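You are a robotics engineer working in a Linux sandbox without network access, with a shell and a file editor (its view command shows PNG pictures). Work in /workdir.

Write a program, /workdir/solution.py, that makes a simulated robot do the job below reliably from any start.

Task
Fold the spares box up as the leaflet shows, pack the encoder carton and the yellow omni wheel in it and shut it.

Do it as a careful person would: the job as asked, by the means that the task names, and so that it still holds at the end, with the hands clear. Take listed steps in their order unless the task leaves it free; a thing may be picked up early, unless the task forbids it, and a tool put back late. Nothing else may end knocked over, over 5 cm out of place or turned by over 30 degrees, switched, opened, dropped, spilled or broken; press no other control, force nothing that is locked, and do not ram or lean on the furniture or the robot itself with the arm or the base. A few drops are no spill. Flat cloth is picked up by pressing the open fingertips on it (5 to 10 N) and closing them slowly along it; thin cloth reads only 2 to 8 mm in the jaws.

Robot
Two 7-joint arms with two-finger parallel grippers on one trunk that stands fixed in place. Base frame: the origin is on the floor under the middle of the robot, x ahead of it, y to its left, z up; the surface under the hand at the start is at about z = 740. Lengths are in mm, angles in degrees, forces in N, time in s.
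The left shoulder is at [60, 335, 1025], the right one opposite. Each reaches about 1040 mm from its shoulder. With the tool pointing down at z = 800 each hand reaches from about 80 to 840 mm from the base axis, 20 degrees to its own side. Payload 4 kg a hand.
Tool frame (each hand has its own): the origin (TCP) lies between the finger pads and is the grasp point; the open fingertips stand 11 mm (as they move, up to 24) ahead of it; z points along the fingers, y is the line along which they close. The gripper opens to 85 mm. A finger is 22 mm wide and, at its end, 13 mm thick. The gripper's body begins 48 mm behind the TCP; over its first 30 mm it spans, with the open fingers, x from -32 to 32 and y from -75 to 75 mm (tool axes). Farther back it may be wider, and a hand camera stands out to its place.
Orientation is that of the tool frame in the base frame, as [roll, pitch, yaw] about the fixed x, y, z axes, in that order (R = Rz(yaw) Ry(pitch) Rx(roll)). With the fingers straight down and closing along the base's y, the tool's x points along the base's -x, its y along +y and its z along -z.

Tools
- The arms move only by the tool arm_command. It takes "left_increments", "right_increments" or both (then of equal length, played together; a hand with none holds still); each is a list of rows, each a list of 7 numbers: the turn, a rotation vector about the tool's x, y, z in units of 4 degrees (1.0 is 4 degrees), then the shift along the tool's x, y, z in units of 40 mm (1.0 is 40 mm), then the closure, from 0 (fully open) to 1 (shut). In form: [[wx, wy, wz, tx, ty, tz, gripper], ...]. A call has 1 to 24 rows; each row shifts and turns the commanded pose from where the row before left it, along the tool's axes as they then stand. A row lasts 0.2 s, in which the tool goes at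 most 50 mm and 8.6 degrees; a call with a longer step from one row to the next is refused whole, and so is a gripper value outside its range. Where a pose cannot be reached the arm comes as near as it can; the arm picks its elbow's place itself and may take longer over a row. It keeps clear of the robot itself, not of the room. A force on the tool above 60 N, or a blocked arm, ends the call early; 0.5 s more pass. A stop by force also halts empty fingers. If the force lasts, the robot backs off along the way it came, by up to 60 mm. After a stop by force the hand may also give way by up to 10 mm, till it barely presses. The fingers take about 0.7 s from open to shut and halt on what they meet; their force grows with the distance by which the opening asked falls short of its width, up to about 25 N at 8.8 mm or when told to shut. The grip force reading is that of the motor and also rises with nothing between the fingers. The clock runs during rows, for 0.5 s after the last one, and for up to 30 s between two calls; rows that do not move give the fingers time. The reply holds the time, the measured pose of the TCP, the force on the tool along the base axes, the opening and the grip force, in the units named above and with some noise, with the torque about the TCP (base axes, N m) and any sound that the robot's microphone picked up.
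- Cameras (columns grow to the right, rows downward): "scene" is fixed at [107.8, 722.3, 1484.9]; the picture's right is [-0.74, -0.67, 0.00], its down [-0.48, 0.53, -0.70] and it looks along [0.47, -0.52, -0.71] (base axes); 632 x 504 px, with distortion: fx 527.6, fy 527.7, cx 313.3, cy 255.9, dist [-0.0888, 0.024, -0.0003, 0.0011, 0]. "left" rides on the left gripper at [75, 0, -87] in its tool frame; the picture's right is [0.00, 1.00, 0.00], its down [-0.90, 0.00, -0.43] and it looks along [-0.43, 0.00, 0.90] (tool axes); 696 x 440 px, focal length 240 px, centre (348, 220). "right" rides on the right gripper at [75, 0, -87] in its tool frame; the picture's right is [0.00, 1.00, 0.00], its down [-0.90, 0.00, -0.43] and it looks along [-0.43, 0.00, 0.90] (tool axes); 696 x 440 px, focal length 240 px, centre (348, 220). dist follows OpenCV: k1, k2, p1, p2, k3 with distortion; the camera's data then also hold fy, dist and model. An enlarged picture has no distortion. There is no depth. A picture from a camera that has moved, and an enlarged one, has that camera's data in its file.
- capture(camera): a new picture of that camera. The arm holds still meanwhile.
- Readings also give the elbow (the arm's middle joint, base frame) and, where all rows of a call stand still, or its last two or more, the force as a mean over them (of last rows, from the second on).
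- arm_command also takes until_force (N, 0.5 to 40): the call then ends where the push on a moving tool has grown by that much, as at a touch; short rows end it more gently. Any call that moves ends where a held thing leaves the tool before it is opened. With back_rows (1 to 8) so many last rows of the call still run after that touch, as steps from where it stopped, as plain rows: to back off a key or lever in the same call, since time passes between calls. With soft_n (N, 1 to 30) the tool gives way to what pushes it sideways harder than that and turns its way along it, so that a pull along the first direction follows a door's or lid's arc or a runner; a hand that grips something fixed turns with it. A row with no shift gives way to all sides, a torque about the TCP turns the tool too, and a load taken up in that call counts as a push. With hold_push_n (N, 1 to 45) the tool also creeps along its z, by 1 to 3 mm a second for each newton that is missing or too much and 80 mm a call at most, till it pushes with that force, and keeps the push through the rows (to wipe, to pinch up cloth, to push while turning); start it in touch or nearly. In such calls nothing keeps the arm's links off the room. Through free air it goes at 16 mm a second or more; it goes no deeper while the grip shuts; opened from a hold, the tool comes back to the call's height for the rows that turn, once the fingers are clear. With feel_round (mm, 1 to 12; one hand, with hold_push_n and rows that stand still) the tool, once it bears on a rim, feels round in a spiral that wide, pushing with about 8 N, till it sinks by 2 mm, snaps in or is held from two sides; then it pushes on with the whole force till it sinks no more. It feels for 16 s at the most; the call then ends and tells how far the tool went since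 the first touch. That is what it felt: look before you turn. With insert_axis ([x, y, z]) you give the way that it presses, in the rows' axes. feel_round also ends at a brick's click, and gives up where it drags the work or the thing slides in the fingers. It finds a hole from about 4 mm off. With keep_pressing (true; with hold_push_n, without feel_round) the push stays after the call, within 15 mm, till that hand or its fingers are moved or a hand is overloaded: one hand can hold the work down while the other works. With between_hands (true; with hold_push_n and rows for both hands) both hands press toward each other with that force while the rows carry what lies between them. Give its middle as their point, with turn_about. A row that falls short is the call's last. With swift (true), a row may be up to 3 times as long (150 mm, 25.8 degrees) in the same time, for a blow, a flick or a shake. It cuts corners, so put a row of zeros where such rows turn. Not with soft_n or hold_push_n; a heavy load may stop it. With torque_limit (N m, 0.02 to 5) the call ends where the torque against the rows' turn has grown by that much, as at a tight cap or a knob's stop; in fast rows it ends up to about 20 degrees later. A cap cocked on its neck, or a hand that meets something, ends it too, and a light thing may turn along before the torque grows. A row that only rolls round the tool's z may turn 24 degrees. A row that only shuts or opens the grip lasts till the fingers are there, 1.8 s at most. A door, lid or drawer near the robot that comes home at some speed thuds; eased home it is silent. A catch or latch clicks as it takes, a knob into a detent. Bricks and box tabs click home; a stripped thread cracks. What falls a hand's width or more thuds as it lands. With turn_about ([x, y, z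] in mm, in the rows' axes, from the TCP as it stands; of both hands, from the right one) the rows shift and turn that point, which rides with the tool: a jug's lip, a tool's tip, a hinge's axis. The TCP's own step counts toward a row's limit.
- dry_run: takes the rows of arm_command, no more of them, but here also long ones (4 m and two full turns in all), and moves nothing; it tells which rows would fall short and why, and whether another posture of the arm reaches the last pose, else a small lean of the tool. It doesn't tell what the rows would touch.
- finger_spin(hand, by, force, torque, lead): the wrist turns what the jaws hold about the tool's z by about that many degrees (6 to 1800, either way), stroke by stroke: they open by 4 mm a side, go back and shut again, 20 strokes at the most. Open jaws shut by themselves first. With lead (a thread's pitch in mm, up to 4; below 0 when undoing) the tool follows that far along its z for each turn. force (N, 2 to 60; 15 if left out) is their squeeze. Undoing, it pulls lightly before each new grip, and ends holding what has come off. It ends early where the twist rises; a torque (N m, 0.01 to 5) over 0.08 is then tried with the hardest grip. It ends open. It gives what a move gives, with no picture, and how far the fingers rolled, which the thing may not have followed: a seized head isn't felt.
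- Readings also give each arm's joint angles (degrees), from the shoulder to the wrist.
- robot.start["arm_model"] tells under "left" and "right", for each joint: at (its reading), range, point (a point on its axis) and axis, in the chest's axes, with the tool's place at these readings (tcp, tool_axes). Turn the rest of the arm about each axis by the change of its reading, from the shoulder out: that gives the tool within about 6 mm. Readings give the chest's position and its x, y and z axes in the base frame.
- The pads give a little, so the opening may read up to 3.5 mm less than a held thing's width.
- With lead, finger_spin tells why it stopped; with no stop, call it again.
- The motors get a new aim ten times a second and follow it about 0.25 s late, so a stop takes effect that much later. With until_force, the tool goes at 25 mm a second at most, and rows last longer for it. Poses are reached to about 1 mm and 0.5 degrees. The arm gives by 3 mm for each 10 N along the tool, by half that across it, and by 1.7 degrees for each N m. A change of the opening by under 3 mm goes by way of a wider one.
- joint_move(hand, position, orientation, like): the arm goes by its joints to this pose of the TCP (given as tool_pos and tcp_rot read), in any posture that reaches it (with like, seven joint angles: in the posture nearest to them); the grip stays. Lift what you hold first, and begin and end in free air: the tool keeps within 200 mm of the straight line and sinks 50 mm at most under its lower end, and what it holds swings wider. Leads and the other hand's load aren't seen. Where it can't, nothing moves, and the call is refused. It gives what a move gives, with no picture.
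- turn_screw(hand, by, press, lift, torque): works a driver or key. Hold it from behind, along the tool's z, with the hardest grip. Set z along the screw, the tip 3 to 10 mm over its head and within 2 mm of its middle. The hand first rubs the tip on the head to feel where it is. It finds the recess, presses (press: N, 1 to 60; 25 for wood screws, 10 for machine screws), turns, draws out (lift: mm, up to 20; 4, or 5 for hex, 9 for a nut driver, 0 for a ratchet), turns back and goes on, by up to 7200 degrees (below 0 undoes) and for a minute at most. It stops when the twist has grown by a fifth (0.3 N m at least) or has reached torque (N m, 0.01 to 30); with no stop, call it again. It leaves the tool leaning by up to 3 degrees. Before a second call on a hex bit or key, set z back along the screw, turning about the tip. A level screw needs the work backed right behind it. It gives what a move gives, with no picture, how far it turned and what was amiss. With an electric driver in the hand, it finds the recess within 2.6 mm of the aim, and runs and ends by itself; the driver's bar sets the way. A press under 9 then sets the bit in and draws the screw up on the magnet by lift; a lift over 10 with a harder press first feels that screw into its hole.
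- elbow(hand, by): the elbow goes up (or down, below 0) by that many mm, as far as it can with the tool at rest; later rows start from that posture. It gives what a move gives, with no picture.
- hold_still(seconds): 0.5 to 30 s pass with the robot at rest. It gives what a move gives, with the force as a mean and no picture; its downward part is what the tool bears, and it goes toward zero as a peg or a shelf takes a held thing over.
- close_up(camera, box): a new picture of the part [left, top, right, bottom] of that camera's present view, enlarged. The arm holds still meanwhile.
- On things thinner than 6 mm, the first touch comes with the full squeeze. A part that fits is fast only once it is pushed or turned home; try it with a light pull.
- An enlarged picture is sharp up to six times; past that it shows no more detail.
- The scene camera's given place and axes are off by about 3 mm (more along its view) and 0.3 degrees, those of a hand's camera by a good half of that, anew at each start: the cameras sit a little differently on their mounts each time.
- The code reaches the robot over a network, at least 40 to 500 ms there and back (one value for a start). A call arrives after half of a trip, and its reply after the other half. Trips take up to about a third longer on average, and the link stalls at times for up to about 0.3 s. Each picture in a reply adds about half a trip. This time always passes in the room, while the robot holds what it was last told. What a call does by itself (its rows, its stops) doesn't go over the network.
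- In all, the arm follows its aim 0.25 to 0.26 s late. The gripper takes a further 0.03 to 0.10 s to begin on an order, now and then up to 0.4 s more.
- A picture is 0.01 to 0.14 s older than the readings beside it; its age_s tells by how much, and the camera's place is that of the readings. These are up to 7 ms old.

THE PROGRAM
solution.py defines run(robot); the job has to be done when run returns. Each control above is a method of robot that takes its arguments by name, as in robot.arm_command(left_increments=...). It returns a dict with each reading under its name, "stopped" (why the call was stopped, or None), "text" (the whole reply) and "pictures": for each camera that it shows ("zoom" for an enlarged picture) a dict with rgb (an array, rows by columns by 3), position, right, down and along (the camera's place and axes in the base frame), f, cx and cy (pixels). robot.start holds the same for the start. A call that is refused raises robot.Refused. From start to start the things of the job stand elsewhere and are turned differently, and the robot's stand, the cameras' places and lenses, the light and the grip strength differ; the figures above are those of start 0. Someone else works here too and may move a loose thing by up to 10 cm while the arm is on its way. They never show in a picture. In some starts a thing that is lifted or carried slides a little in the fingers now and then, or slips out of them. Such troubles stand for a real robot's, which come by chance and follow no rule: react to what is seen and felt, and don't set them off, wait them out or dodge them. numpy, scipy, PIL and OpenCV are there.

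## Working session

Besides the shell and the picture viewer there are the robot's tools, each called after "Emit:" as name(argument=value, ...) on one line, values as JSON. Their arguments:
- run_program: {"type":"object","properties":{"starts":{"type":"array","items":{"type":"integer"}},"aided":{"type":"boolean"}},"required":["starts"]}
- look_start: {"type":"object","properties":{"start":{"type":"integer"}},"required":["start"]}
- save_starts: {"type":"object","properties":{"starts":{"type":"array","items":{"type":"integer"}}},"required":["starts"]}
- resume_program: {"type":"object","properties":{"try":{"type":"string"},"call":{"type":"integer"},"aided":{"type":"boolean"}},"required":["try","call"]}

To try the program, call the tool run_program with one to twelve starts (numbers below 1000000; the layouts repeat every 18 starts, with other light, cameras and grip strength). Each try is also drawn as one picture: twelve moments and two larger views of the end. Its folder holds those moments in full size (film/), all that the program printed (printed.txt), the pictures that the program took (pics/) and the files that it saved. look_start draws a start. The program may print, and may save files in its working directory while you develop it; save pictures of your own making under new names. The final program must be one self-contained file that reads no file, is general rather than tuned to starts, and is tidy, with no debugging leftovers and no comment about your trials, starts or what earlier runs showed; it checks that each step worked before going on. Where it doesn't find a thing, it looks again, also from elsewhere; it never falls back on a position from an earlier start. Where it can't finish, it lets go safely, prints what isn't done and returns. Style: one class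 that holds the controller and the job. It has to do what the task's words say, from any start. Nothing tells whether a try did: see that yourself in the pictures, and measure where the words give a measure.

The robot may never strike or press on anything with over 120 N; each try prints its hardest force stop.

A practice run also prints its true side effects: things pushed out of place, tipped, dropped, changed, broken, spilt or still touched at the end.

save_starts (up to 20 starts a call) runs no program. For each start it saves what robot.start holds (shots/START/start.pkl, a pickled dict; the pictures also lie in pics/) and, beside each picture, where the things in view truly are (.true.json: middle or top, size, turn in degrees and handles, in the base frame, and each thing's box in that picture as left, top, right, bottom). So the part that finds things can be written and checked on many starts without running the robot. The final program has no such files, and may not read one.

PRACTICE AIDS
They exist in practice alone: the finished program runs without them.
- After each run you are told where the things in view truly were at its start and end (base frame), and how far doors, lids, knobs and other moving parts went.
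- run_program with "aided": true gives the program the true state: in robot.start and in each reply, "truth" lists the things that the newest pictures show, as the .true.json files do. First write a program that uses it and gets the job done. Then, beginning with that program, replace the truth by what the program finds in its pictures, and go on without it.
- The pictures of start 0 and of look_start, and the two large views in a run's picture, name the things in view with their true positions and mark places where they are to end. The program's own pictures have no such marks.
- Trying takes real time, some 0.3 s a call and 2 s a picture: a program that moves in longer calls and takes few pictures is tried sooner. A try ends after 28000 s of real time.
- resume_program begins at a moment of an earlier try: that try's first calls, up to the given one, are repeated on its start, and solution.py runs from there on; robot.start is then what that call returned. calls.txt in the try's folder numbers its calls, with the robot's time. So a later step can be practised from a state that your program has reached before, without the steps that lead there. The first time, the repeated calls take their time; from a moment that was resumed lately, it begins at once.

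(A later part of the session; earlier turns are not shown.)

Emit:
run_program(starts=[110,111,112,113,114,115,116,117,118,119,120,121], aided=false)

```text
start 110: the program ran to its end; ended at 562 s after 287 calls; force stops 0; side effects: none; picture: runs/083_start110/film.png
truly, at the start (base frame, mm): spares box middle [420.0, -173.0, 741.0], turned -67.0 degrees; encoder carton middle [452.0, 152.0, 749.0], turned -175.0 degrees; spares box inside top [422.0, -173.0, 743.0], turned -67.0 degrees; yellow omni wheel middle [580.0, -318.0, 748.0], turned 140.0 degrees; orange ball middle [602.0, -442.0, 765.0], turned 96.0 degrees; spares box left side middle [380.0, -76.0, 741.0], turned to -0.0 degrees (shut 90.0, open 0.0); spares box left back ear middle [454.0, -46.0, 741.0], turned to 0.0 degrees (shut 90.0, open 0.0); ball dish middle [602.0, -442.0, 749.0], turned -87.0 degrees; spares box left front ear middle [304.0, -108.0, 741.0], turned to -0.0 degrees (shut 90.0, open 0.0); spares box left lid wing middle [530.0, -26.0, 741.0], turned to 0.0 degrees (shut 90.0, open 0.0); spares box back wall middle [495.0, -142.0, 741.0], turned to -0.0 degrees (shut 90.0, open 0.0); spares box front wall middle [346.0, -204.0, 741.0], turned to -0.0 degrees (shut 90.0, open 0.0); spares box lid middle [564.0, -114.0, 741.0], turned to -0.0 degrees (shut 90.0, open 0.0); spares box right side middle [461.0, -270.0, 741.0], turned to -0.0 degrees (shut 90.0, open 0.0); spares box wall top middle [321.0, -214.0, 741.0], turned to -0.0 degrees (shut 90.0, open 0.0); spares box right back ear middle [534.0, -240.0, 741.0], turned to 0.0 degrees (shut 90.0, open 0.0)
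truly, at the end (base frame, mm): spares box middle [473.0, -18.0, 741.0], turned 0.0 degrees; orange ball middle [602.0, -442.0, 765.0], turned 96.0 degrees; ball dish middle [602.0, -442.0, 749.0], turned -87.0 degrees
truly, parts that move: spares box left side turns from 90 (shut) to 0 (open) degrees: -0 at the start, -0 to 150.9 on the way, 89.8 at the end; spares box left back ear turns from 90 (shut) to 0 (open) degrees: 0 at the start, -45.1 to 155 on the way, 89.4 at the end; spares box left front ear turns from 90 (shut) to 0 (open) degrees: -0 at the start, -45.2 to 156.9 on the way, 89.6 at the end; spares box left lid wing turns from 90 (shut) to 0 (open) degrees: 0 at the start, 0 to 166.9 on the way, 96.8 at the end; spares box back wall turns from 90 (shut) to 0 (open) degrees: -0 at the start, -0.2 to 90.5 on the way, 87.5 at the end; spares box front wall turns from 90 (shut) to 0 (open) degrees: -0 at the start, -0.1 to 90.6 on the way, 89.4 at the end; spares box lid turns from 90 (shut) to 0 (open) degrees: -0 at the start, -0.2 to 94.6 on the way, 94.6 at the end; spares box right side turns from 90 (shut) to 0 (open) degrees: -0 at the start, -0 to 146.5 on the way, 89.5 at the end
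The box is folded, packed and shut.

start 111: the program ran to its end; ended at 561 s after 271 calls; force stops 0; side effects: none; picture: runs/083_start111/film.png
truly, at the start (base frame, mm): spares box middle [471.0, 153.0, 741.0], turned -179.0 degrees; encoder carton middle [464.0, 374.0, 749.0], turned -167.0 degrees; spares box inside top [471.0, 151.0, 743.0], turned -179.0 degrees; yellow omni wheel middle [336.0, -240.0, 748.0], turned 156.0 degrees; spares box right lid wing middle [381.0, -7.0, 741.0], turned to 0.0 degrees (shut 90.0, open 0.0); spares box lid flap middle [477.0, -73.0, 741.0], turned to 0.0 degrees (shut 90.0, open 0.0); spares box lid middle [475.0, -2.0, 741.0], turned to -0.0 degrees (shut 90.0, open 0.0); spares box right back ear middle [368.0, 71.0, 741.0], turned to 0.0 degrees (shut 90.0, open 0.0); spares box back wall middle [473.0, 73.0, 741.0], turned to -0.0 degrees (shut 90.0, open 0.0); spares box inner wall middle [468.0, 287.0, 741.0], turned to 0.0 degrees (shut 90.0, open 0.0); spares box wall top middle [468.0, 260.0, 741.0], turned to -0.0 degrees (shut 90.0, open 0.0); spares box right side middle [366.0, 150.0, 741.0], turned to -0.0 degrees (shut 90.0, open 0.0); spares box left lid wing middle [569.0, -2.0, 741.0], turned to 0.0 degrees (shut 90.0, open 0.0); spares box front wall middle [469.0, 233.0, 741.0], turned to -0.0 degrees (shut 90.0, open 0.0); leaflet middle [714.0, 240.0, 873.0], turned -85.0 degrees; spares box left front ear middle [574.0, 238.0, 741.0], turned to -0.0 degrees (shut 90.0, open 0.0)
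truly, at the end (base frame, mm): spares box middle [430.0, 38.0, 741.0], turned 177.0 degrees; leaflet middle [714.0, 240.0, 873.0], turned -85.0 degrees
truly, parts that move: spares box right lid wing turns from 90 (shut) to 0 (open) degrees: 0 at the start, 0 to 166.9 on the way, 96.6 at the end; spares box lid flap turns from 90 (shut) to 0 (open) degrees: 0 at the start, 0 to 107.8 on the way, 86.4 at the end; spares box lid turns from 90 (shut) to 0 (open) degrees: -0 at the start, -0.2 to 93.2 on the way, 93.2 at the end; spares box right back ear turns from 90 (shut) to 0 (open) degrees: 0 at the start, -54.8 to 157.7 on the way, 89.4 at the end; spares box back wall turns from 90 (shut) to 0 (open) degrees: -0 at the start, -0.2 to 90.5 on the way, 87.4 at the end; spares box inner wall turns from 90 (shut) to 0 (open) degrees: 0 at the start, 0 to 109.8 on the way, 95.8 at the end; spares box wall top turns from 90 (shut) to 0 (open) degrees: -0 at the start, -0 to 103.1 on the way, 83.3 at the end; spares box right side turns from 90 (shut) to 0 (open) degrees: -0 at the start, -0 to 153.5 on the way, 90.2 at the end
The box is folded, packed and shut.

start 112: the program ran to its end; ended at 547 s after 270 calls; force stops 0; side effects: none; picture: runs/083_start112/film.png
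truly, at the start (base frame, mm): spares box middle [522.0, 66.0, 741.0], turned -26.0 degrees; encoder carton middle [387.0, 325.0, 749.0], turned 167.0 degrees; spares box inside top [522.0, 67.0, 743.0], turned -26.0 degrees; yellow omni wheel middle [442.0, -159.0, 748.0], turned 131.0 degrees; spares box left lid wing middle [507.0, 249.0, 741.0], turned to 0.0 degrees (shut 90.0, open 0.0); spares box lid flap middle [621.0, 269.0, 741.0], turned to 0.0 degrees (shut 90.0, open 0.0); spares box lid middle [590.0, 205.0, 741.0], turned to -0.0 degrees (shut 90.0, open 0.0); spares box left back ear middle [463.0, 184.0, 741.0], turned to 0.0 degrees (shut 90.0, open 0.0); spares box back wall middle [557.0, 138.0, 741.0], turned to -0.0 degrees (shut 90.0, open 0.0); spares box inner wall middle [463.0, -54.0, 741.0], turned to 0.0 degrees (shut 90.0, open 0.0); spares box wall top middle [475.0, -30.0, 741.0], turned to -0.0 degrees (shut 90.0, open 0.0); spares box right lid wing middle [675.0, 166.0, 741.0], turned to 0.0 degrees (shut 90.0, open 0.0); spares box left side middle [427.0, 112.0, 741.0], turned to -0.0 degrees (shut 90.0, open 0.0); spares box front wall middle [486.0, -6.0, 741.0], turned to -0.0 degrees (shut 90.0, open 0.0); spares box right front ear middle [580.0, -54.0, 741.0], turned to -0.0 degrees (shut 90.0, open 0.0); spares box left front ear middle [391.0, 38.0, 741.0], turned to -0.0 degrees (shut 90.0, open 0.0)
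truly, at the end (base frame, mm): spares box middle [475.0, 18.0, 741.0], turned -1.0 degrees; spares box inside top [475.0, 20.0, 743.0], turned -1.0 degrees; orange ball middle [530.0, -352.0, 765.0], turned 123.0 degrees; ball dish middle [530.0, -352.0, 749.0], turned -60.0 degrees
truly, parts that move: spares box left lid wing turns from 90 (shut) to 0 (open) degrees: 0 at the start, 0 to 165 on the way, 95.4 at the end; spares box lid flap turns from 90 (shut) to 0 (open) degrees: 0 at the start, 0 to 111.9 on the way, 85.9 at the end; spares box lid turns from 90 (shut) to 0 (open) degrees: -0 at the start, -0.2 to 93.8 on the way, 93.8 at the end; spares box left back ear turns from 90 (shut) to 0 (open) degrees: 0 at the start, -51.5 to 156.6 on the way, 89.4 at the end; spares box back wall turns from 90 (shut) to 0 (open) degrees: -0 at the start, -0.2 to 90.5 on the way, 87.4 at the end; spares box inner wall turns from 90 (shut) to 0 (open) degrees: 0 at the start, 0 to 109.4 on the way, 96.6 at the end; spares box wall top turns from 90 (shut) to 0 (open) degrees: -0 at the start, -0 to 103.6 on the way, 82.4 at the end; spares box right lid wing turns from 90 (shut) to 0 (open) degrees: 0 at the start, 0 to 164.4 on the way, 90.7 at the end
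The box is folded, packed and shut.

start 113: the program ran to its end; ended at 582 s after 298 calls; force stops 0; side effects: none; picture: runs/083_start113/film.png
truly, at the start (base frame, mm): spares box middle [460.0, -23.0, 741.0], turned -35.0 degrees; encoder carton middle [457.0, 270.0, 749.0], turned -50.0 degrees; spares box inside top [461.0, -22.0, 743.0], turned -35.0 degrees; yellow omni wheel middle [368.0, -185.0, 748.0], turned 44.0 degrees; spares box inner wall middle [383.0, -133.0, 741.0], turned to 0.0 degrees (shut 90.0, open 0.0); spares box wall top middle [398.0, -111.0, 741.0], turned to -0.0 degrees (shut 90.0, open 0.0); spares box right front ear middle [498.0, -151.0, 741.0], turned to -0.0 degrees (shut 90.0, open 0.0); spares box front wall middle [414.0, -89.0, 741.0], turned to -0.0 degrees (shut 90.0, open 0.0); spares box left lid wing middle [473.0, 160.0, 741.0], turned to 0.0 degrees (shut 90.0, open 0.0); spares box right side middle [546.0, -84.0, 741.0], turned to -0.0 degrees (shut 90.0, open 0.0); spares box left front ear middle [326.0, -31.0, 741.0], turned to -0.0 degrees (shut 90.0, open 0.0); spares box lid flap middle [589.0, 161.0, 741.0], turned to 0.0 degrees (shut 90.0, open 0.0); orange ball middle [498.0, -363.0, 765.0], turned 57.0 degrees; spares box left back ear middle [419.0, 102.0, 741.0], turned to 0.0 degrees (shut 90.0, open 0.0); spares box lid middle [549.0, 104.0, 741.0], turned to -0.0 degrees (shut 90.0, open 0.0); spares box left side middle [373.0, 37.0, 741.0], turned to -0.0 degrees (shut 90.0, open 0.0)
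truly, at the end (base frame, mm): spares box middle [478.0, -2.0, 741.0], turned 0.0 degrees; orange ball middle [498.0, -363.0, 765.0], turned 57.0 degrees; ball dish middle [498.0, -363.0, 749.0], turned -126.0 degrees
truly, parts that move: spares box inner wall turns from 90 (shut) to 0 (open) degrees: 0 at the start, -1 to 109.5 on the way, 96.7 at the end; spares box wall top turns from 90 (shut) to 0 (open) degrees: -0 at the start, -0 to 100.3 on the way, 82.4 at the end; spares box right front ear turns from 90 (shut) to 0 (open) degrees: -0 at the start, -27.9 to 155.4 on the way, 89.6 at the end; spares box front wall turns from 90 (shut) to 0 (open) degrees: -0 at the start, -0.1 to 89.9 on the way, 89.4 at the end; spares box left lid wing turns from 90 (shut) to 0 (open) degrees: 0 at the start, 0 to 166.3 on the way, 96.2 at the end; spares box right side turns from 90 (shut) to 0 (open) degrees: -0 at the start, -0 to 146.7 on the way, 89.8 at the end; spares box left front ear turns from 90 (shut) to 0 (open) degrees: -0 at the start, -49.2 to 159.7 on the way, 89.6 at the end; spares box lid flap turns from 90 (shut) to 0 (open) degrees: 0 at the start, 0 to 109.8 on the way, 83.8 at the end
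The box is folded, packed and shut.

start 114: the program ran to its end; ended at 624 s after 327 calls; force stops 0; side effects: none; picture: runs/083_start114/film.png
truly, at the start (base frame, mm): spares box middle [569.0, 183.0, 741.0], turned 179.0 degrees; encoder carton middle [425.0, 343.0, 749.0], turned 148.0 degrees; spares box inside top [569.0, 182.0, 743.0], turned 179.0 degrees; yellow omni wheel middle [492.0, -217.0, 748.0], turned -143.0 degrees; spares box lid flap middle [565.0, -42.0, 741.0], turned to 0.0 degrees (shut 90.0, open 0.0); spares box lid middle [566.0, 28.0, 741.0], turned to -0.0 degrees (shut 90.0, open 0.0); spares box right lid wing middle [472.0, 27.0, 741.0], turned to 0.0 degrees (shut 90.0, open 0.0); spares box left lid wing middle [660.0, 24.0, 741.0], turned to 0.0 degrees (shut 90.0, open 0.0); orange ball middle [749.0, -220.0, 765.0], turned 113.0 degrees; ball dish middle [749.0, -220.0, 749.0], turned -70.0 degrees; spares box back wall middle [567.0, 103.0, 741.0], turned to -0.0 degrees (shut 90.0, open 0.0); spares box right back ear middle [462.0, 106.0, 741.0], turned to 0.0 degrees (shut 90.0, open 0.0); spares box inner wall middle [571.0, 317.0, 741.0], turned to 0.0 degrees (shut 90.0, open 0.0); spares box right front ear middle [465.0, 268.0, 741.0], turned to -0.0 degrees (shut 90.0, open 0.0); spares box wall top middle [571.0, 291.0, 741.0], turned to -0.0 degrees (shut 90.0, open 0.0); spares box front wall middle [570.0, 264.0, 741.0], turned to -0.0 degrees (shut 90.0, open 0.0)
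truly, at the end (base frame, mm): spares box middle [509.0, 30.0, 741.0], turned -2.0 degrees
truly, parts that move: spares box lid flap turns from 90 (shut) to 0 (open) degrees: 0 at the start, 0 to 109.4 on the way, 87.2 at the end; spares box lid turns from 90 (shut) to 0 (open) degrees: -0 at the start, -0.2 to 92.3 on the way, 92.3 at the end; spares box right lid wing turns from 90 (shut) to 0 (open) degrees: 0 at the start, 0 to 167.6 on the way, 92.2 at the end; spares box left lid wing turns from 90 (shut) to 0 (open) degrees: 0 at the start, 0 to 167.3 on the way, 96.9 at the end; spares box back wall turns from 90 (shut) to 0 (open) degrees: -0 at the start, -0.2 to 90.5 on the way, 87.3 at the end; spares box right back ear turns from 90 (shut) to 0 (open) degrees: 0 at the start, -27.5 to 156.3 on the way, 89.4 at the end; spares box inner wall turns from 90 (shut) to 0 (open) degrees: 0 at the start, 0 to 108.8 on the way, 96.9 at the end; spares box right front ear turns from 90 (shut) to 0 (open) degrees: -0 at the start, -27.5 to 154.6 on the way, 89.6 at the end
The box is folded, packed and shut.

start 115: the program ran to its end; ended at 586 s after 282 calls; force stops 0; side effects: none; picture: runs/083_start115/film.png
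truly, at the start (base frame, mm): spares box middle [655.0, 59.0, 741.0], turned 56.0 degrees; encoder carton middle [481.0, 332.0, 749.0], turned -78.0 degrees; spares box inside top [654.0, 60.0, 743.0], turned 56.0 degrees; yellow omni wheel middle [442.0, -59.0, 748.0], turned -113.0 degrees; spares box right lid wing middle [577.0, 225.0, 741.0], turned to 0.0 degrees (shut 90.0, open 0.0); spares box lid flap middle [468.0, 185.0, 741.0], turned to 0.0 degrees (shut 90.0, open 0.0); spares box right back ear middle [648.0, 190.0, 741.0], turned to 0.0 degrees (shut 90.0, open 0.0); spares box lid middle [527.0, 145.0, 741.0], turned to -0.0 degrees (shut 90.0, open 0.0); spares box back wall middle [589.0, 104.0, 741.0], turned to -0.0 degrees (shut 90.0, open 0.0); spares box left back ear middle [531.0, 16.0, 741.0], turned to 0.0 degrees (shut 90.0, open 0.0); spares box right side middle [714.0, 146.0, 741.0], turned to -0.0 degrees (shut 90.0, open 0.0); spares box left side middle [597.0, -28.0, 741.0], turned to -0.0 degrees (shut 90.0, open 0.0); spares box left lid wing middle [472.0, 69.0, 741.0], turned to 0.0 degrees (shut 90.0, open 0.0); orange ball middle [631.0, -234.0, 765.0], turned 126.0 degrees; spares box left front ear middle [665.0, -74.0, 741.0], turned to -0.0 degrees (shut 90.0, open 0.0); ball dish middle [631.0, -234.0, 749.0], turned -57.0 degrees
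truly, at the end (base frame, mm): spares box middle [557.0, -14.0, 741.0], turned -1.0 degrees; ball dish middle [631.0, -234.0, 749.0], turned -57.0 degrees
truly, parts that move: spares box right lid wing turns from 90 (shut) to 0 (open) degrees: 0 at the start, 0 to 166.4 on the way, 91.6 at the end; spares box lid flap turns from 90 (shut) to 0 (open) degrees: 0 at the start, 0 to 110.1 on the way, 86.7 at the end; spares box right back ear turns from 90 (shut) to 0 (open) degrees: 0 at the start, -26.4 to 155.9 on the way, 89.5 at the end; spares box lid turns from 90 (shut) to 0 (open) degrees: -0 at the start, -0.2 to 92.9 on the way, 92.9 at the end; spares box back wall turns from 90 (shut) to 0 (open) degrees: -0 at the start, -0.2 to 90.5 on the way, 87.3 at the end; spares box left back ear turns from 90 (shut) to 0 (open) degrees: 0 at the start, -52.4 to 155.8 on the way, 89.4 at the end; spares box right side turns from 90 (shut) to 0 (open) degrees: -0 at the start, -0 to 145.7 on the way, 89.2 at the end; spares box left side turns from 90 (shut) to 0 (open) degrees: -0 at the start, -0 to 152.9 on the way, 90.2 at the end
The box is folded, packed and shut.

start 116: the program ran to its end; ended at 668 s after 292 calls; force stops 0; side effects: none; picture: runs/083_start116/film.png
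truly, at the start (base frame, mm): spares box middle [518.0, -120.0, 741.0], turned -106.0 degrees; encoder carton middle [397.0, 139.0, 749.0], turned -121.0 degrees; spares box inside top [520.0, -120.0, 743.0], turned -106.0 degrees; yellow omni wheel middle [491.0, -352.0, 748.0], turned -141.0 degrees; spares box left front ear middle [469.0, 4.0, 741.0], turned to -0.0 degrees (shut 90.0, open 0.0); spares box left side middle [548.0, -19.0, 741.0], turned to -0.0 degrees (shut 90.0, open 0.0); spares box left back ear middle [624.0, -42.0, 741.0], turned to 0.0 degrees (shut 90.0, open 0.0); spares box front wall middle [441.0, -97.0, 741.0], turned to -0.0 degrees (shut 90.0, open 0.0); spares box wall top middle [416.0, -89.0, 741.0], turned to -0.0 degrees (shut 90.0, open 0.0); spares box inner wall middle [390.0, -82.0, 741.0], turned to 0.0 degrees (shut 90.0, open 0.0); spares box left lid wing middle [696.0, -74.0, 741.0], turned to 0.0 degrees (shut 90.0, open 0.0); spares box right side middle [489.0, -221.0, 741.0], turned to -0.0 degrees (shut 90.0, open 0.0); spares box back wall middle [595.0, -142.0, 741.0], turned to -0.0 degrees (shut 90.0, open 0.0); spares box right back ear middle [565.0, -243.0, 741.0], turned to 0.0 degrees (shut 90.0, open 0.0); orange ball middle [662.0, -477.0, 765.0], turned 131.0 degrees; spares box right front ear middle [410.0, -197.0, 741.0], turned to -0.0 degrees (shut 90.0, open 0.0)
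truly, at the end (base frame, mm): orange ball middle [662.0, -477.0, 765.0], turned 131.0 degrees; ball dish middle [662.0, -477.0, 749.0], turned -52.0 degrees
truly, parts that move: spares box left front ear turns from 90 (shut) to 0 (open) degrees: -0 at the start, -26.5 to 156.9 on the way, 89.6 at the end; spares box left side turns from 90 (shut) to 0 (open) degrees: -0 at the start, -0 to 145.7 on the way, 89.5 at the end; spares box left back ear turns from 90 (shut) to 0 (open) degrees: 0 at the start, -26.4 to 156.2 on the way, 89.4 at the end; spares box front wall turns from 90 (shut) to 0 (open) degrees: -0 at the start, -0.1 to 90.3 on the way, 89.5 at the end; spares box wall top turns from 90 (shut) to 0 (open) degrees: -0 at the start, -0 to 101.7 on the way, 80.7 at the end; spares box inner wall turns from 90 (shut) to 0 (open) degrees: 0 at the start, -1.2 to 110.2 on the way, 98.5 at the end; spares box left lid wing turns from 90 (shut) to 0 (open) degrees: 0 at the start, 0 to 166.6 on the way, 92.5 at the end; spares box right side turns from 90 (shut) to 0 (open) degrees: -0 at the start, -0 to 154.2 on the way, 89.9 at the end
The box is folded, packed and shut.

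start 117: the program ran to its end; ended at 543 s after 275 calls; force stops 0; side effects: none; picture: runs/083_start117/film.png
truly, at the start (base frame, mm): spares box middle [458.0, 42.0, 741.0], turned 43.0 degrees; encoder carton middle [577.0, 262.0, 749.0], turned 116.0 degrees; spares box inside top [457.0, 43.0, 743.0], turned 43.0 degrees; yellow omni wheel middle [354.0, -183.0, 748.0], turned 53.0 degrees; spares box right lid wing middle [418.0, 221.0, 741.0], turned to 0.0 degrees (shut 90.0, open 0.0); spares box left front ear middle [439.0, -90.0, 741.0], turned to -0.0 degrees (shut 90.0, open 0.0); spares box inner wall middle [550.0, -55.0, 741.0], turned to -0.0 degrees (shut 90.0, open 0.0); spares box wall top middle [532.0, -36.0, 741.0], turned to -0.0 degrees (shut 90.0, open 0.0); spares box right back ear middle [480.0, 172.0, 741.0], turned to 0.0 degrees (shut 90.0, open 0.0); spares box front wall middle [514.0, -16.0, 741.0], turned to -0.0 degrees (shut 90.0, open 0.0); spares box lid middle [352.0, 155.0, 741.0], turned to -0.0 degrees (shut 90.0, open 0.0); spares box lid flap middle [303.0, 206.0, 741.0], turned to 0.0 degrees (shut 90.0, open 0.0); spares box left side middle [382.0, -30.0, 741.0], turned to -0.0 degrees (shut 90.0, open 0.0); orange ball middle [549.0, -386.0, 765.0], turned 115.0 degrees; spares box right side middle [535.0, 115.0, 741.0], turned to -0.0 degrees (shut 90.0, open 0.0); spares box back wall middle [403.0, 101.0, 741.0], turned to -0.0 degrees (shut 90.0, open 0.0)
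truly, at the end (base frame, mm): spares box middle [472.0, -24.0, 741.0], turned -3.0 degrees; encoder carton middle [523.0, -26.0, 752.0], turned 87.0 degrees; orange ball middle [549.0, -386.0, 765.0], turned 115.0 degrees; ball dish middle [549.0, -386.0, 749.0], turned -68.0 degrees
truly, parts that move: spares box right lid wing turns from 90 (shut) to 0 (open) degrees: 0 at the start, 0 to 164.9 on the way, 90.8 at the end; spares box left front ear turns from 90 (shut) to 0 (open) degrees: -0 at the start, -52.8 to 157.8 on the way, 89.6 at the end; spares box inner wall turns from 90 (shut) to 0 (open) degrees: -0 at the start, -0 to 109.1 on the way, 92.6 at the end; spares box wall top turns from 90 (shut) to 0 (open) degrees: -0 at the start, -0 to 104.2 on the way, 86.6 at the end; spares box right back ear turns from 90 (shut) to 0 (open) degrees: 0 at the start, -27.9 to 156.5 on the way, 89.4 at the end; spares box front wall turns from 90 (shut) to 0 (open) degrees: -0 at the start, -0.1 to 90.5 on the way, 89.4 at the end; spares box lid turns from 90 (shut) to 0 (open) degrees: -0 at the start, -0.5 to 92.5 on the way, 92.5 at the end; spares box lid flap turns from 90 (shut) to 0 (open) degrees: 0 at the start, 0 to 110.6 on the way, 87 at the end
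The box is folded, packed and shut.

start 118: the program ran to its end; ended at 538 s after 253 calls; force stops 0; side effects: none; picture: runs/083_start118/film.png
truly, at the start (base frame, mm): spares box middle [478.0, 18.0, 741.0], turned -165.0 degrees; encoder carton middle [619.0, 439.0, 749.0], turned 107.0 degrees; spares box inside top [478.0, 17.0, 743.0], turned -165.0 degrees; yellow omni wheel middle [452.0, -339.0, 748.0], turned -55.0 degrees; spares box lid middle [517.0, -132.0, 741.0], turned to -0.0 degrees (shut 90.0, open 0.0); spares box lid flap middle [535.0, -200.0, 741.0], turned to 0.0 degrees (shut 90.0, open 0.0); spares box back wall middle [498.0, -59.0, 741.0], turned to -0.0 degrees (shut 90.0, open 0.0); spares box left lid wing middle [608.0, -111.0, 741.0], turned to 0.0 degrees (shut 90.0, open 0.0); spares box right lid wing middle [427.0, -158.0, 741.0], turned to 0.0 degrees (shut 90.0, open 0.0); spares box left back ear middle [599.0, -32.0, 741.0], turned to 0.0 degrees (shut 90.0, open 0.0); spares box right back ear middle [396.0, -85.0, 741.0], turned to 0.0 degrees (shut 90.0, open 0.0); spares box inner wall middle [444.0, 148.0, 741.0], turned to 0.0 degrees (shut 90.0, open 0.0); orange ball middle [630.0, -300.0, 765.0], turned 102.0 degrees; spares box left front ear middle [559.0, 125.0, 741.0], turned to -0.0 degrees (shut 90.0, open 0.0); spares box left side middle [580.0, 45.0, 741.0], turned to -0.0 degrees (shut 90.0, open 0.0); spares box wall top middle [451.0, 122.0, 741.0], turned to -0.0 degrees (shut 90.0, open 0.0)
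truly, at the end (base frame, mm): orange ball middle [630.0, -300.0, 765.0], turned 102.0 degrees; ball dish middle [630.0, -300.0, 749.0], turned -81.0 degrees
truly, parts that move: spares box lid turns from 90 (shut) to 0 (open) degrees: -0 at the start, -0.2 to 92.2 on the way, 92.2 at the end; spares box lid flap turns from 90 (shut) to 0 (open) degrees: 0 at the start, 0 to 110.6 on the way, 87.3 at the end; spares box back wall turns from 90 (shut) to 0 (open) degrees: -0 at the start, -0.2 to 90.5 on the way, 87.3 at the end; spares box left lid wing turns from 90 (shut) to 0 (open) degrees: 0 at the start, 0 to 166.7 on the way, 92 at the end; spares box right lid wing turns from 90 (shut) to 0 (open) degrees: 0 at the start, 0 to 166.6 on the way, 96.7 at the end; spares box left back ear turns from 90 (shut) to 0 (open) degrees: 0 at the start, -27 to 153.8 on the way, 89.4 at the end; spares box right back ear turns from 90 (shut) to 0 (open) degrees: 0 at the start, -51.9 to 157.1 on the way, 89.4 at the end; spares box inner wall turns from 90 (shut) to 0 (open) degrees: 0 at the start, -1.6 to 109 on the way, 97 at the end
The box is folded, packed and shut.

start 119: the program ran to its end; ended at 697 s after 290 calls; force stops 0; side effects: none; picture: runs/083_start119/film.png
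truly, at the start (base frame, mm): spares box middle [634.0, -141.0, 741.0], turned 171.0 degrees; encoder carton middle [490.0, 129.0, 749.0], turned 128.0 degrees; spares box inside top [634.0, -143.0, 743.0], turned 171.0 degrees; yellow omni wheel middle [428.0, -453.0, 748.0], turned -144.0 degrees; spares box right lid wing middle [517.0, -282.0, 741.0], turned to 0.0 degrees (shut 90.0, open 0.0); spares box right back ear middle [518.0, -203.0, 741.0], turned to 0.0 degrees (shut 90.0, open 0.0); spares box lid middle [610.0, -294.0, 741.0], turned to -0.0 degrees (shut 90.0, open 0.0); spares box lid flap middle [599.0, -364.0, 741.0], turned to 0.0 degrees (shut 90.0, open 0.0); orange ball middle [565.0, -462.0, 765.0], turned 126.0 degrees; spares box back wall middle [622.0, -220.0, 741.0], turned to -0.0 degrees (shut 90.0, open 0.0); spares box right side middle [531.0, -124.0, 741.0], turned to -0.0 degrees (shut 90.0, open 0.0); ball dish middle [565.0, -462.0, 749.0], turned -57.0 degrees; spares box right front ear middle [544.0, -43.0, 741.0], turned to -0.0 degrees (shut 90.0, open 0.0); spares box left lid wing middle [702.0, -312.0, 741.0], turned to 0.0 degrees (shut 90.0, open 0.0); spares box left back ear middle [725.0, -236.0, 741.0], turned to 0.0 degrees (shut 90.0, open 0.0); spares box wall top middle [651.0, -35.0, 741.0], turned to -0.0 degrees (shut 90.0, open 0.0)
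truly, at the end (base frame, mm): orange ball middle [565.0, -462.0, 765.0], turned 126.0 degrees; ball dish middle [565.0, -462.0, 749.0], turned -57.0 degrees
truly, parts that move: spares box right lid wing turns from 90 (shut) to 0 (open) degrees: 0 at the start, 0 to 171.1 on the way, 99.8 at the end; spares box right back ear turns from 90 (shut) to 0 (open) degrees: 0 at the start, -54 to 155.3 on the way, 89.4 at the end; spares box lid turns from 90 (shut) to 0 (open) degrees: -0 at the start, -0.2 to 93.1 on the way, 93.1 at the end; spares box lid flap turns from 90 (shut) to 0 (open) degrees: 0 at the start, 0 to 113 on the way, 86.5 at the end; spares box back wall turns from 90 (shut) to 0 (open) degrees: -0 at the start, -0.2 to 90.5 on the way, 87.4 at the end; spares box right side turns from 90 (shut) to 0 (open) degrees: -0 at the start, -0.1 to 153.3 on the way, 89.9 at the end; spares box right front ear turns from 90 (shut) to 0 (open) degrees: -0 at the start, -54.1 to 158 on the way, 89.6 at the end; spares box left lid wing turns from 90 (shut) to 0 (open) degrees: 0 at the start, 0 to 167.1 on the way, 93 at the end
The box is folded, packed and shut.

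start 120: the program ran to its end; ended at 531 s after 254 calls; force stops 0; side effects: none; picture: runs/083_start120/film.png
truly, at the start (base frame, mm): spares box middle [390.0, -86.0, 741.0], turned -3.0 degrees; encoder carton middle [376.0, 287.0, 749.0], turned 90.0 degrees; spares box inside top [390.0, -84.0, 743.0], turned -3.0 degrees; yellow omni wheel middle [382.0, -317.0, 748.0], turned 135.0 degrees; spares box lid flap middle [401.0, 140.0, 741.0], turned to 0.0 degrees (shut 90.0, open 0.0); spares box lid middle [398.0, 69.0, 741.0], turned to -0.0 degrees (shut 90.0, open 0.0); spares box right lid wing middle [492.0, 67.0, 741.0], turned to 0.0 degrees (shut 90.0, open 0.0); orange ball middle [497.0, -328.0, 765.0], turned 92.0 degrees; spares box back wall middle [394.0, -5.0, 741.0], turned to -0.0 degrees (shut 90.0, open 0.0); spares box right back ear middle [499.0, -11.0, 741.0], turned to 0.0 degrees (shut 90.0, open 0.0); spares box left lid wing middle [304.0, 77.0, 741.0], turned to 0.0 degrees (shut 90.0, open 0.0); ball dish middle [497.0, -328.0, 749.0], turned -91.0 degrees; spares box inner wall middle [383.0, -219.0, 741.0], turned to 0.0 degrees (shut 90.0, open 0.0); spares box right front ear middle [491.0, -173.0, 741.0], turned to -0.0 degrees (shut 90.0, open 0.0); spares box left back ear middle [289.0, -1.0, 741.0], turned to 0.0 degrees (shut 90.0, open 0.0); spares box wall top middle [384.0, -193.0, 741.0], turned to -0.0 degrees (shut 90.0, open 0.0)
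truly, at the end (base frame, mm): spares box middle [463.0, -31.0, 741.0], turned -2.0 degrees; orange ball middle [497.0, -328.0, 765.0], turned 92.0 degrees; ball dish middle [497.0, -328.0, 749.0], turned -91.0 degrees
truly, parts that move: spares box lid flap turns from 90 (shut) to 0 (open) degrees: 0 at the start, 0 to 108.3 on the way, 83.5 at the end; spares box lid turns from 90 (shut) to 0 (open) degrees: -0 at the start, -0.3 to 96.1 on the way, 96.1 at the end; spares box right lid wing turns from 90 (shut) to 0 (open) degrees: 0 at the start, 0 to 167.6 on the way, 92.3 at the end; spares box back wall turns from 90 (shut) to 0 (open) degrees: -0 at the start, -0.2 to 90.5 on the way, 87.6 at the end; spares box right back ear turns from 90 (shut) to 0 (open) degrees: 0 at the start, -29.5 to 157 on the way, 89.4 at the end; spares box left lid wing turns from 90 (shut) to 0 (open) degrees: 0 at the start, 0 to 166.3 on the way, 96.2 at the end; spares box inner wall turns from 90 (shut) to 0 (open) degrees: 0 at the start, -0.9 to 110.3 on the way, 97.9 at the end; spares box right front ear turns from 90 (shut) to 0 (open) degrees: -0 at the start, -29.6 to 155.5 on the way, 89.6 at the end
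Stopped: the box is not to be seen. Not done: shutting the box.

start 121: the program ran to its end; ended at 620 s after 269 calls; force stops 0; side effects: none; picture: runs/083_start121/film.png
truly, at the start (base frame, mm): spares box middle [492.0, 23.0, 741.0], turned -33.0 degrees; encoder carton middle [304.0, 183.0, 749.0], turned -110.0 degrees; spares box inside top [493.0, 25.0, 743.0], turned -33.0 degrees; yellow omni wheel middle [310.0, -202.0, 748.0], turned -61.0 degrees; orange ball middle [539.0, -219.0, 765.0], turned 56.0 degrees; ball dish middle [539.0, -219.0, 749.0], turned -127.0 degrees; spares box right front ear middle [535.0, -103.0, 741.0], turned to -0.0 degrees (shut 90.0, open 0.0); spares box inner wall middle [419.0, -88.0, 741.0], turned to 0.0 degrees (shut 90.0, open 0.0); spares box wall top middle [434.0, -66.0, 741.0], turned to -0.0 degrees (shut 90.0, open 0.0); spares box left lid wing middle [500.0, 207.0, 741.0], turned to 0.0 degrees (shut 90.0, open 0.0); spares box front wall middle [448.0, -44.0, 741.0], turned to -0.0 degrees (shut 90.0, open 0.0); spares box left back ear middle [448.0, 148.0, 741.0], turned to 0.0 degrees (shut 90.0, open 0.0); spares box lid middle [577.0, 153.0, 741.0], turned to -0.0 degrees (shut 90.0, open 0.0); spares box right side middle [580.0, -34.0, 741.0], turned to -0.0 degrees (shut 90.0, open 0.0); spares box back wall middle [536.0, 91.0, 741.0], turned to -0.0 degrees (shut 90.0, open 0.0); spares box lid flap middle [616.0, 212.0, 741.0], turned to 0.0 degrees (shut 90.0, open 0.0)
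truly, at the end (base frame, mm): spares box middle [465.0, 21.0, 741.0], turned -1.0 degrees; orange ball middle [539.0, -219.0, 765.0], turned 56.0 degrees; ball dish middle [539.0, -219.0, 749.0], turned -127.0 degrees
truly, parts that move: spares box right front ear turns from 90 (shut) to 0 (open) degrees: -0 at the start, -27.9 to 155.2 on the way, 89.6 at the end; spares box inner wall turns from 90 (shut) to 0 (open) degrees: 0 at the start, -0.3 to 109.1 on the way, 95.3 at the end; spares box wall top turns from 90 (shut) to 0 (open) degrees: -0 at the start, -0 to 102.3 on the way, 83.9 at the end; spares box left lid wing turns from 90 (shut) to 0 (open) degrees: 0 at the start, 0 to 164.3 on the way, 95.6 at the end; spares box front wall turns from 90 (shut) to 0 (open) degrees: -0 at the start, -0.1 to 90.6 on the way, 89.4 at the end; spares box left back ear turns from 90 (shut) to 0 (open) degrees: 0 at the start, -40.6 to 158.9 on the way, 89.4 at the end; spares box lid turns from 90 (shut) to 0 (open) degrees: -0 at the start, -0.2 to 93.2 on the way, 93.1 at the end; spares box right side turns from 90 (shut) to 0 (open) degrees: -0 at the start, -0 to 146.5 on the way, 89.5 at the end
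The box is folded, packed and shut.
```

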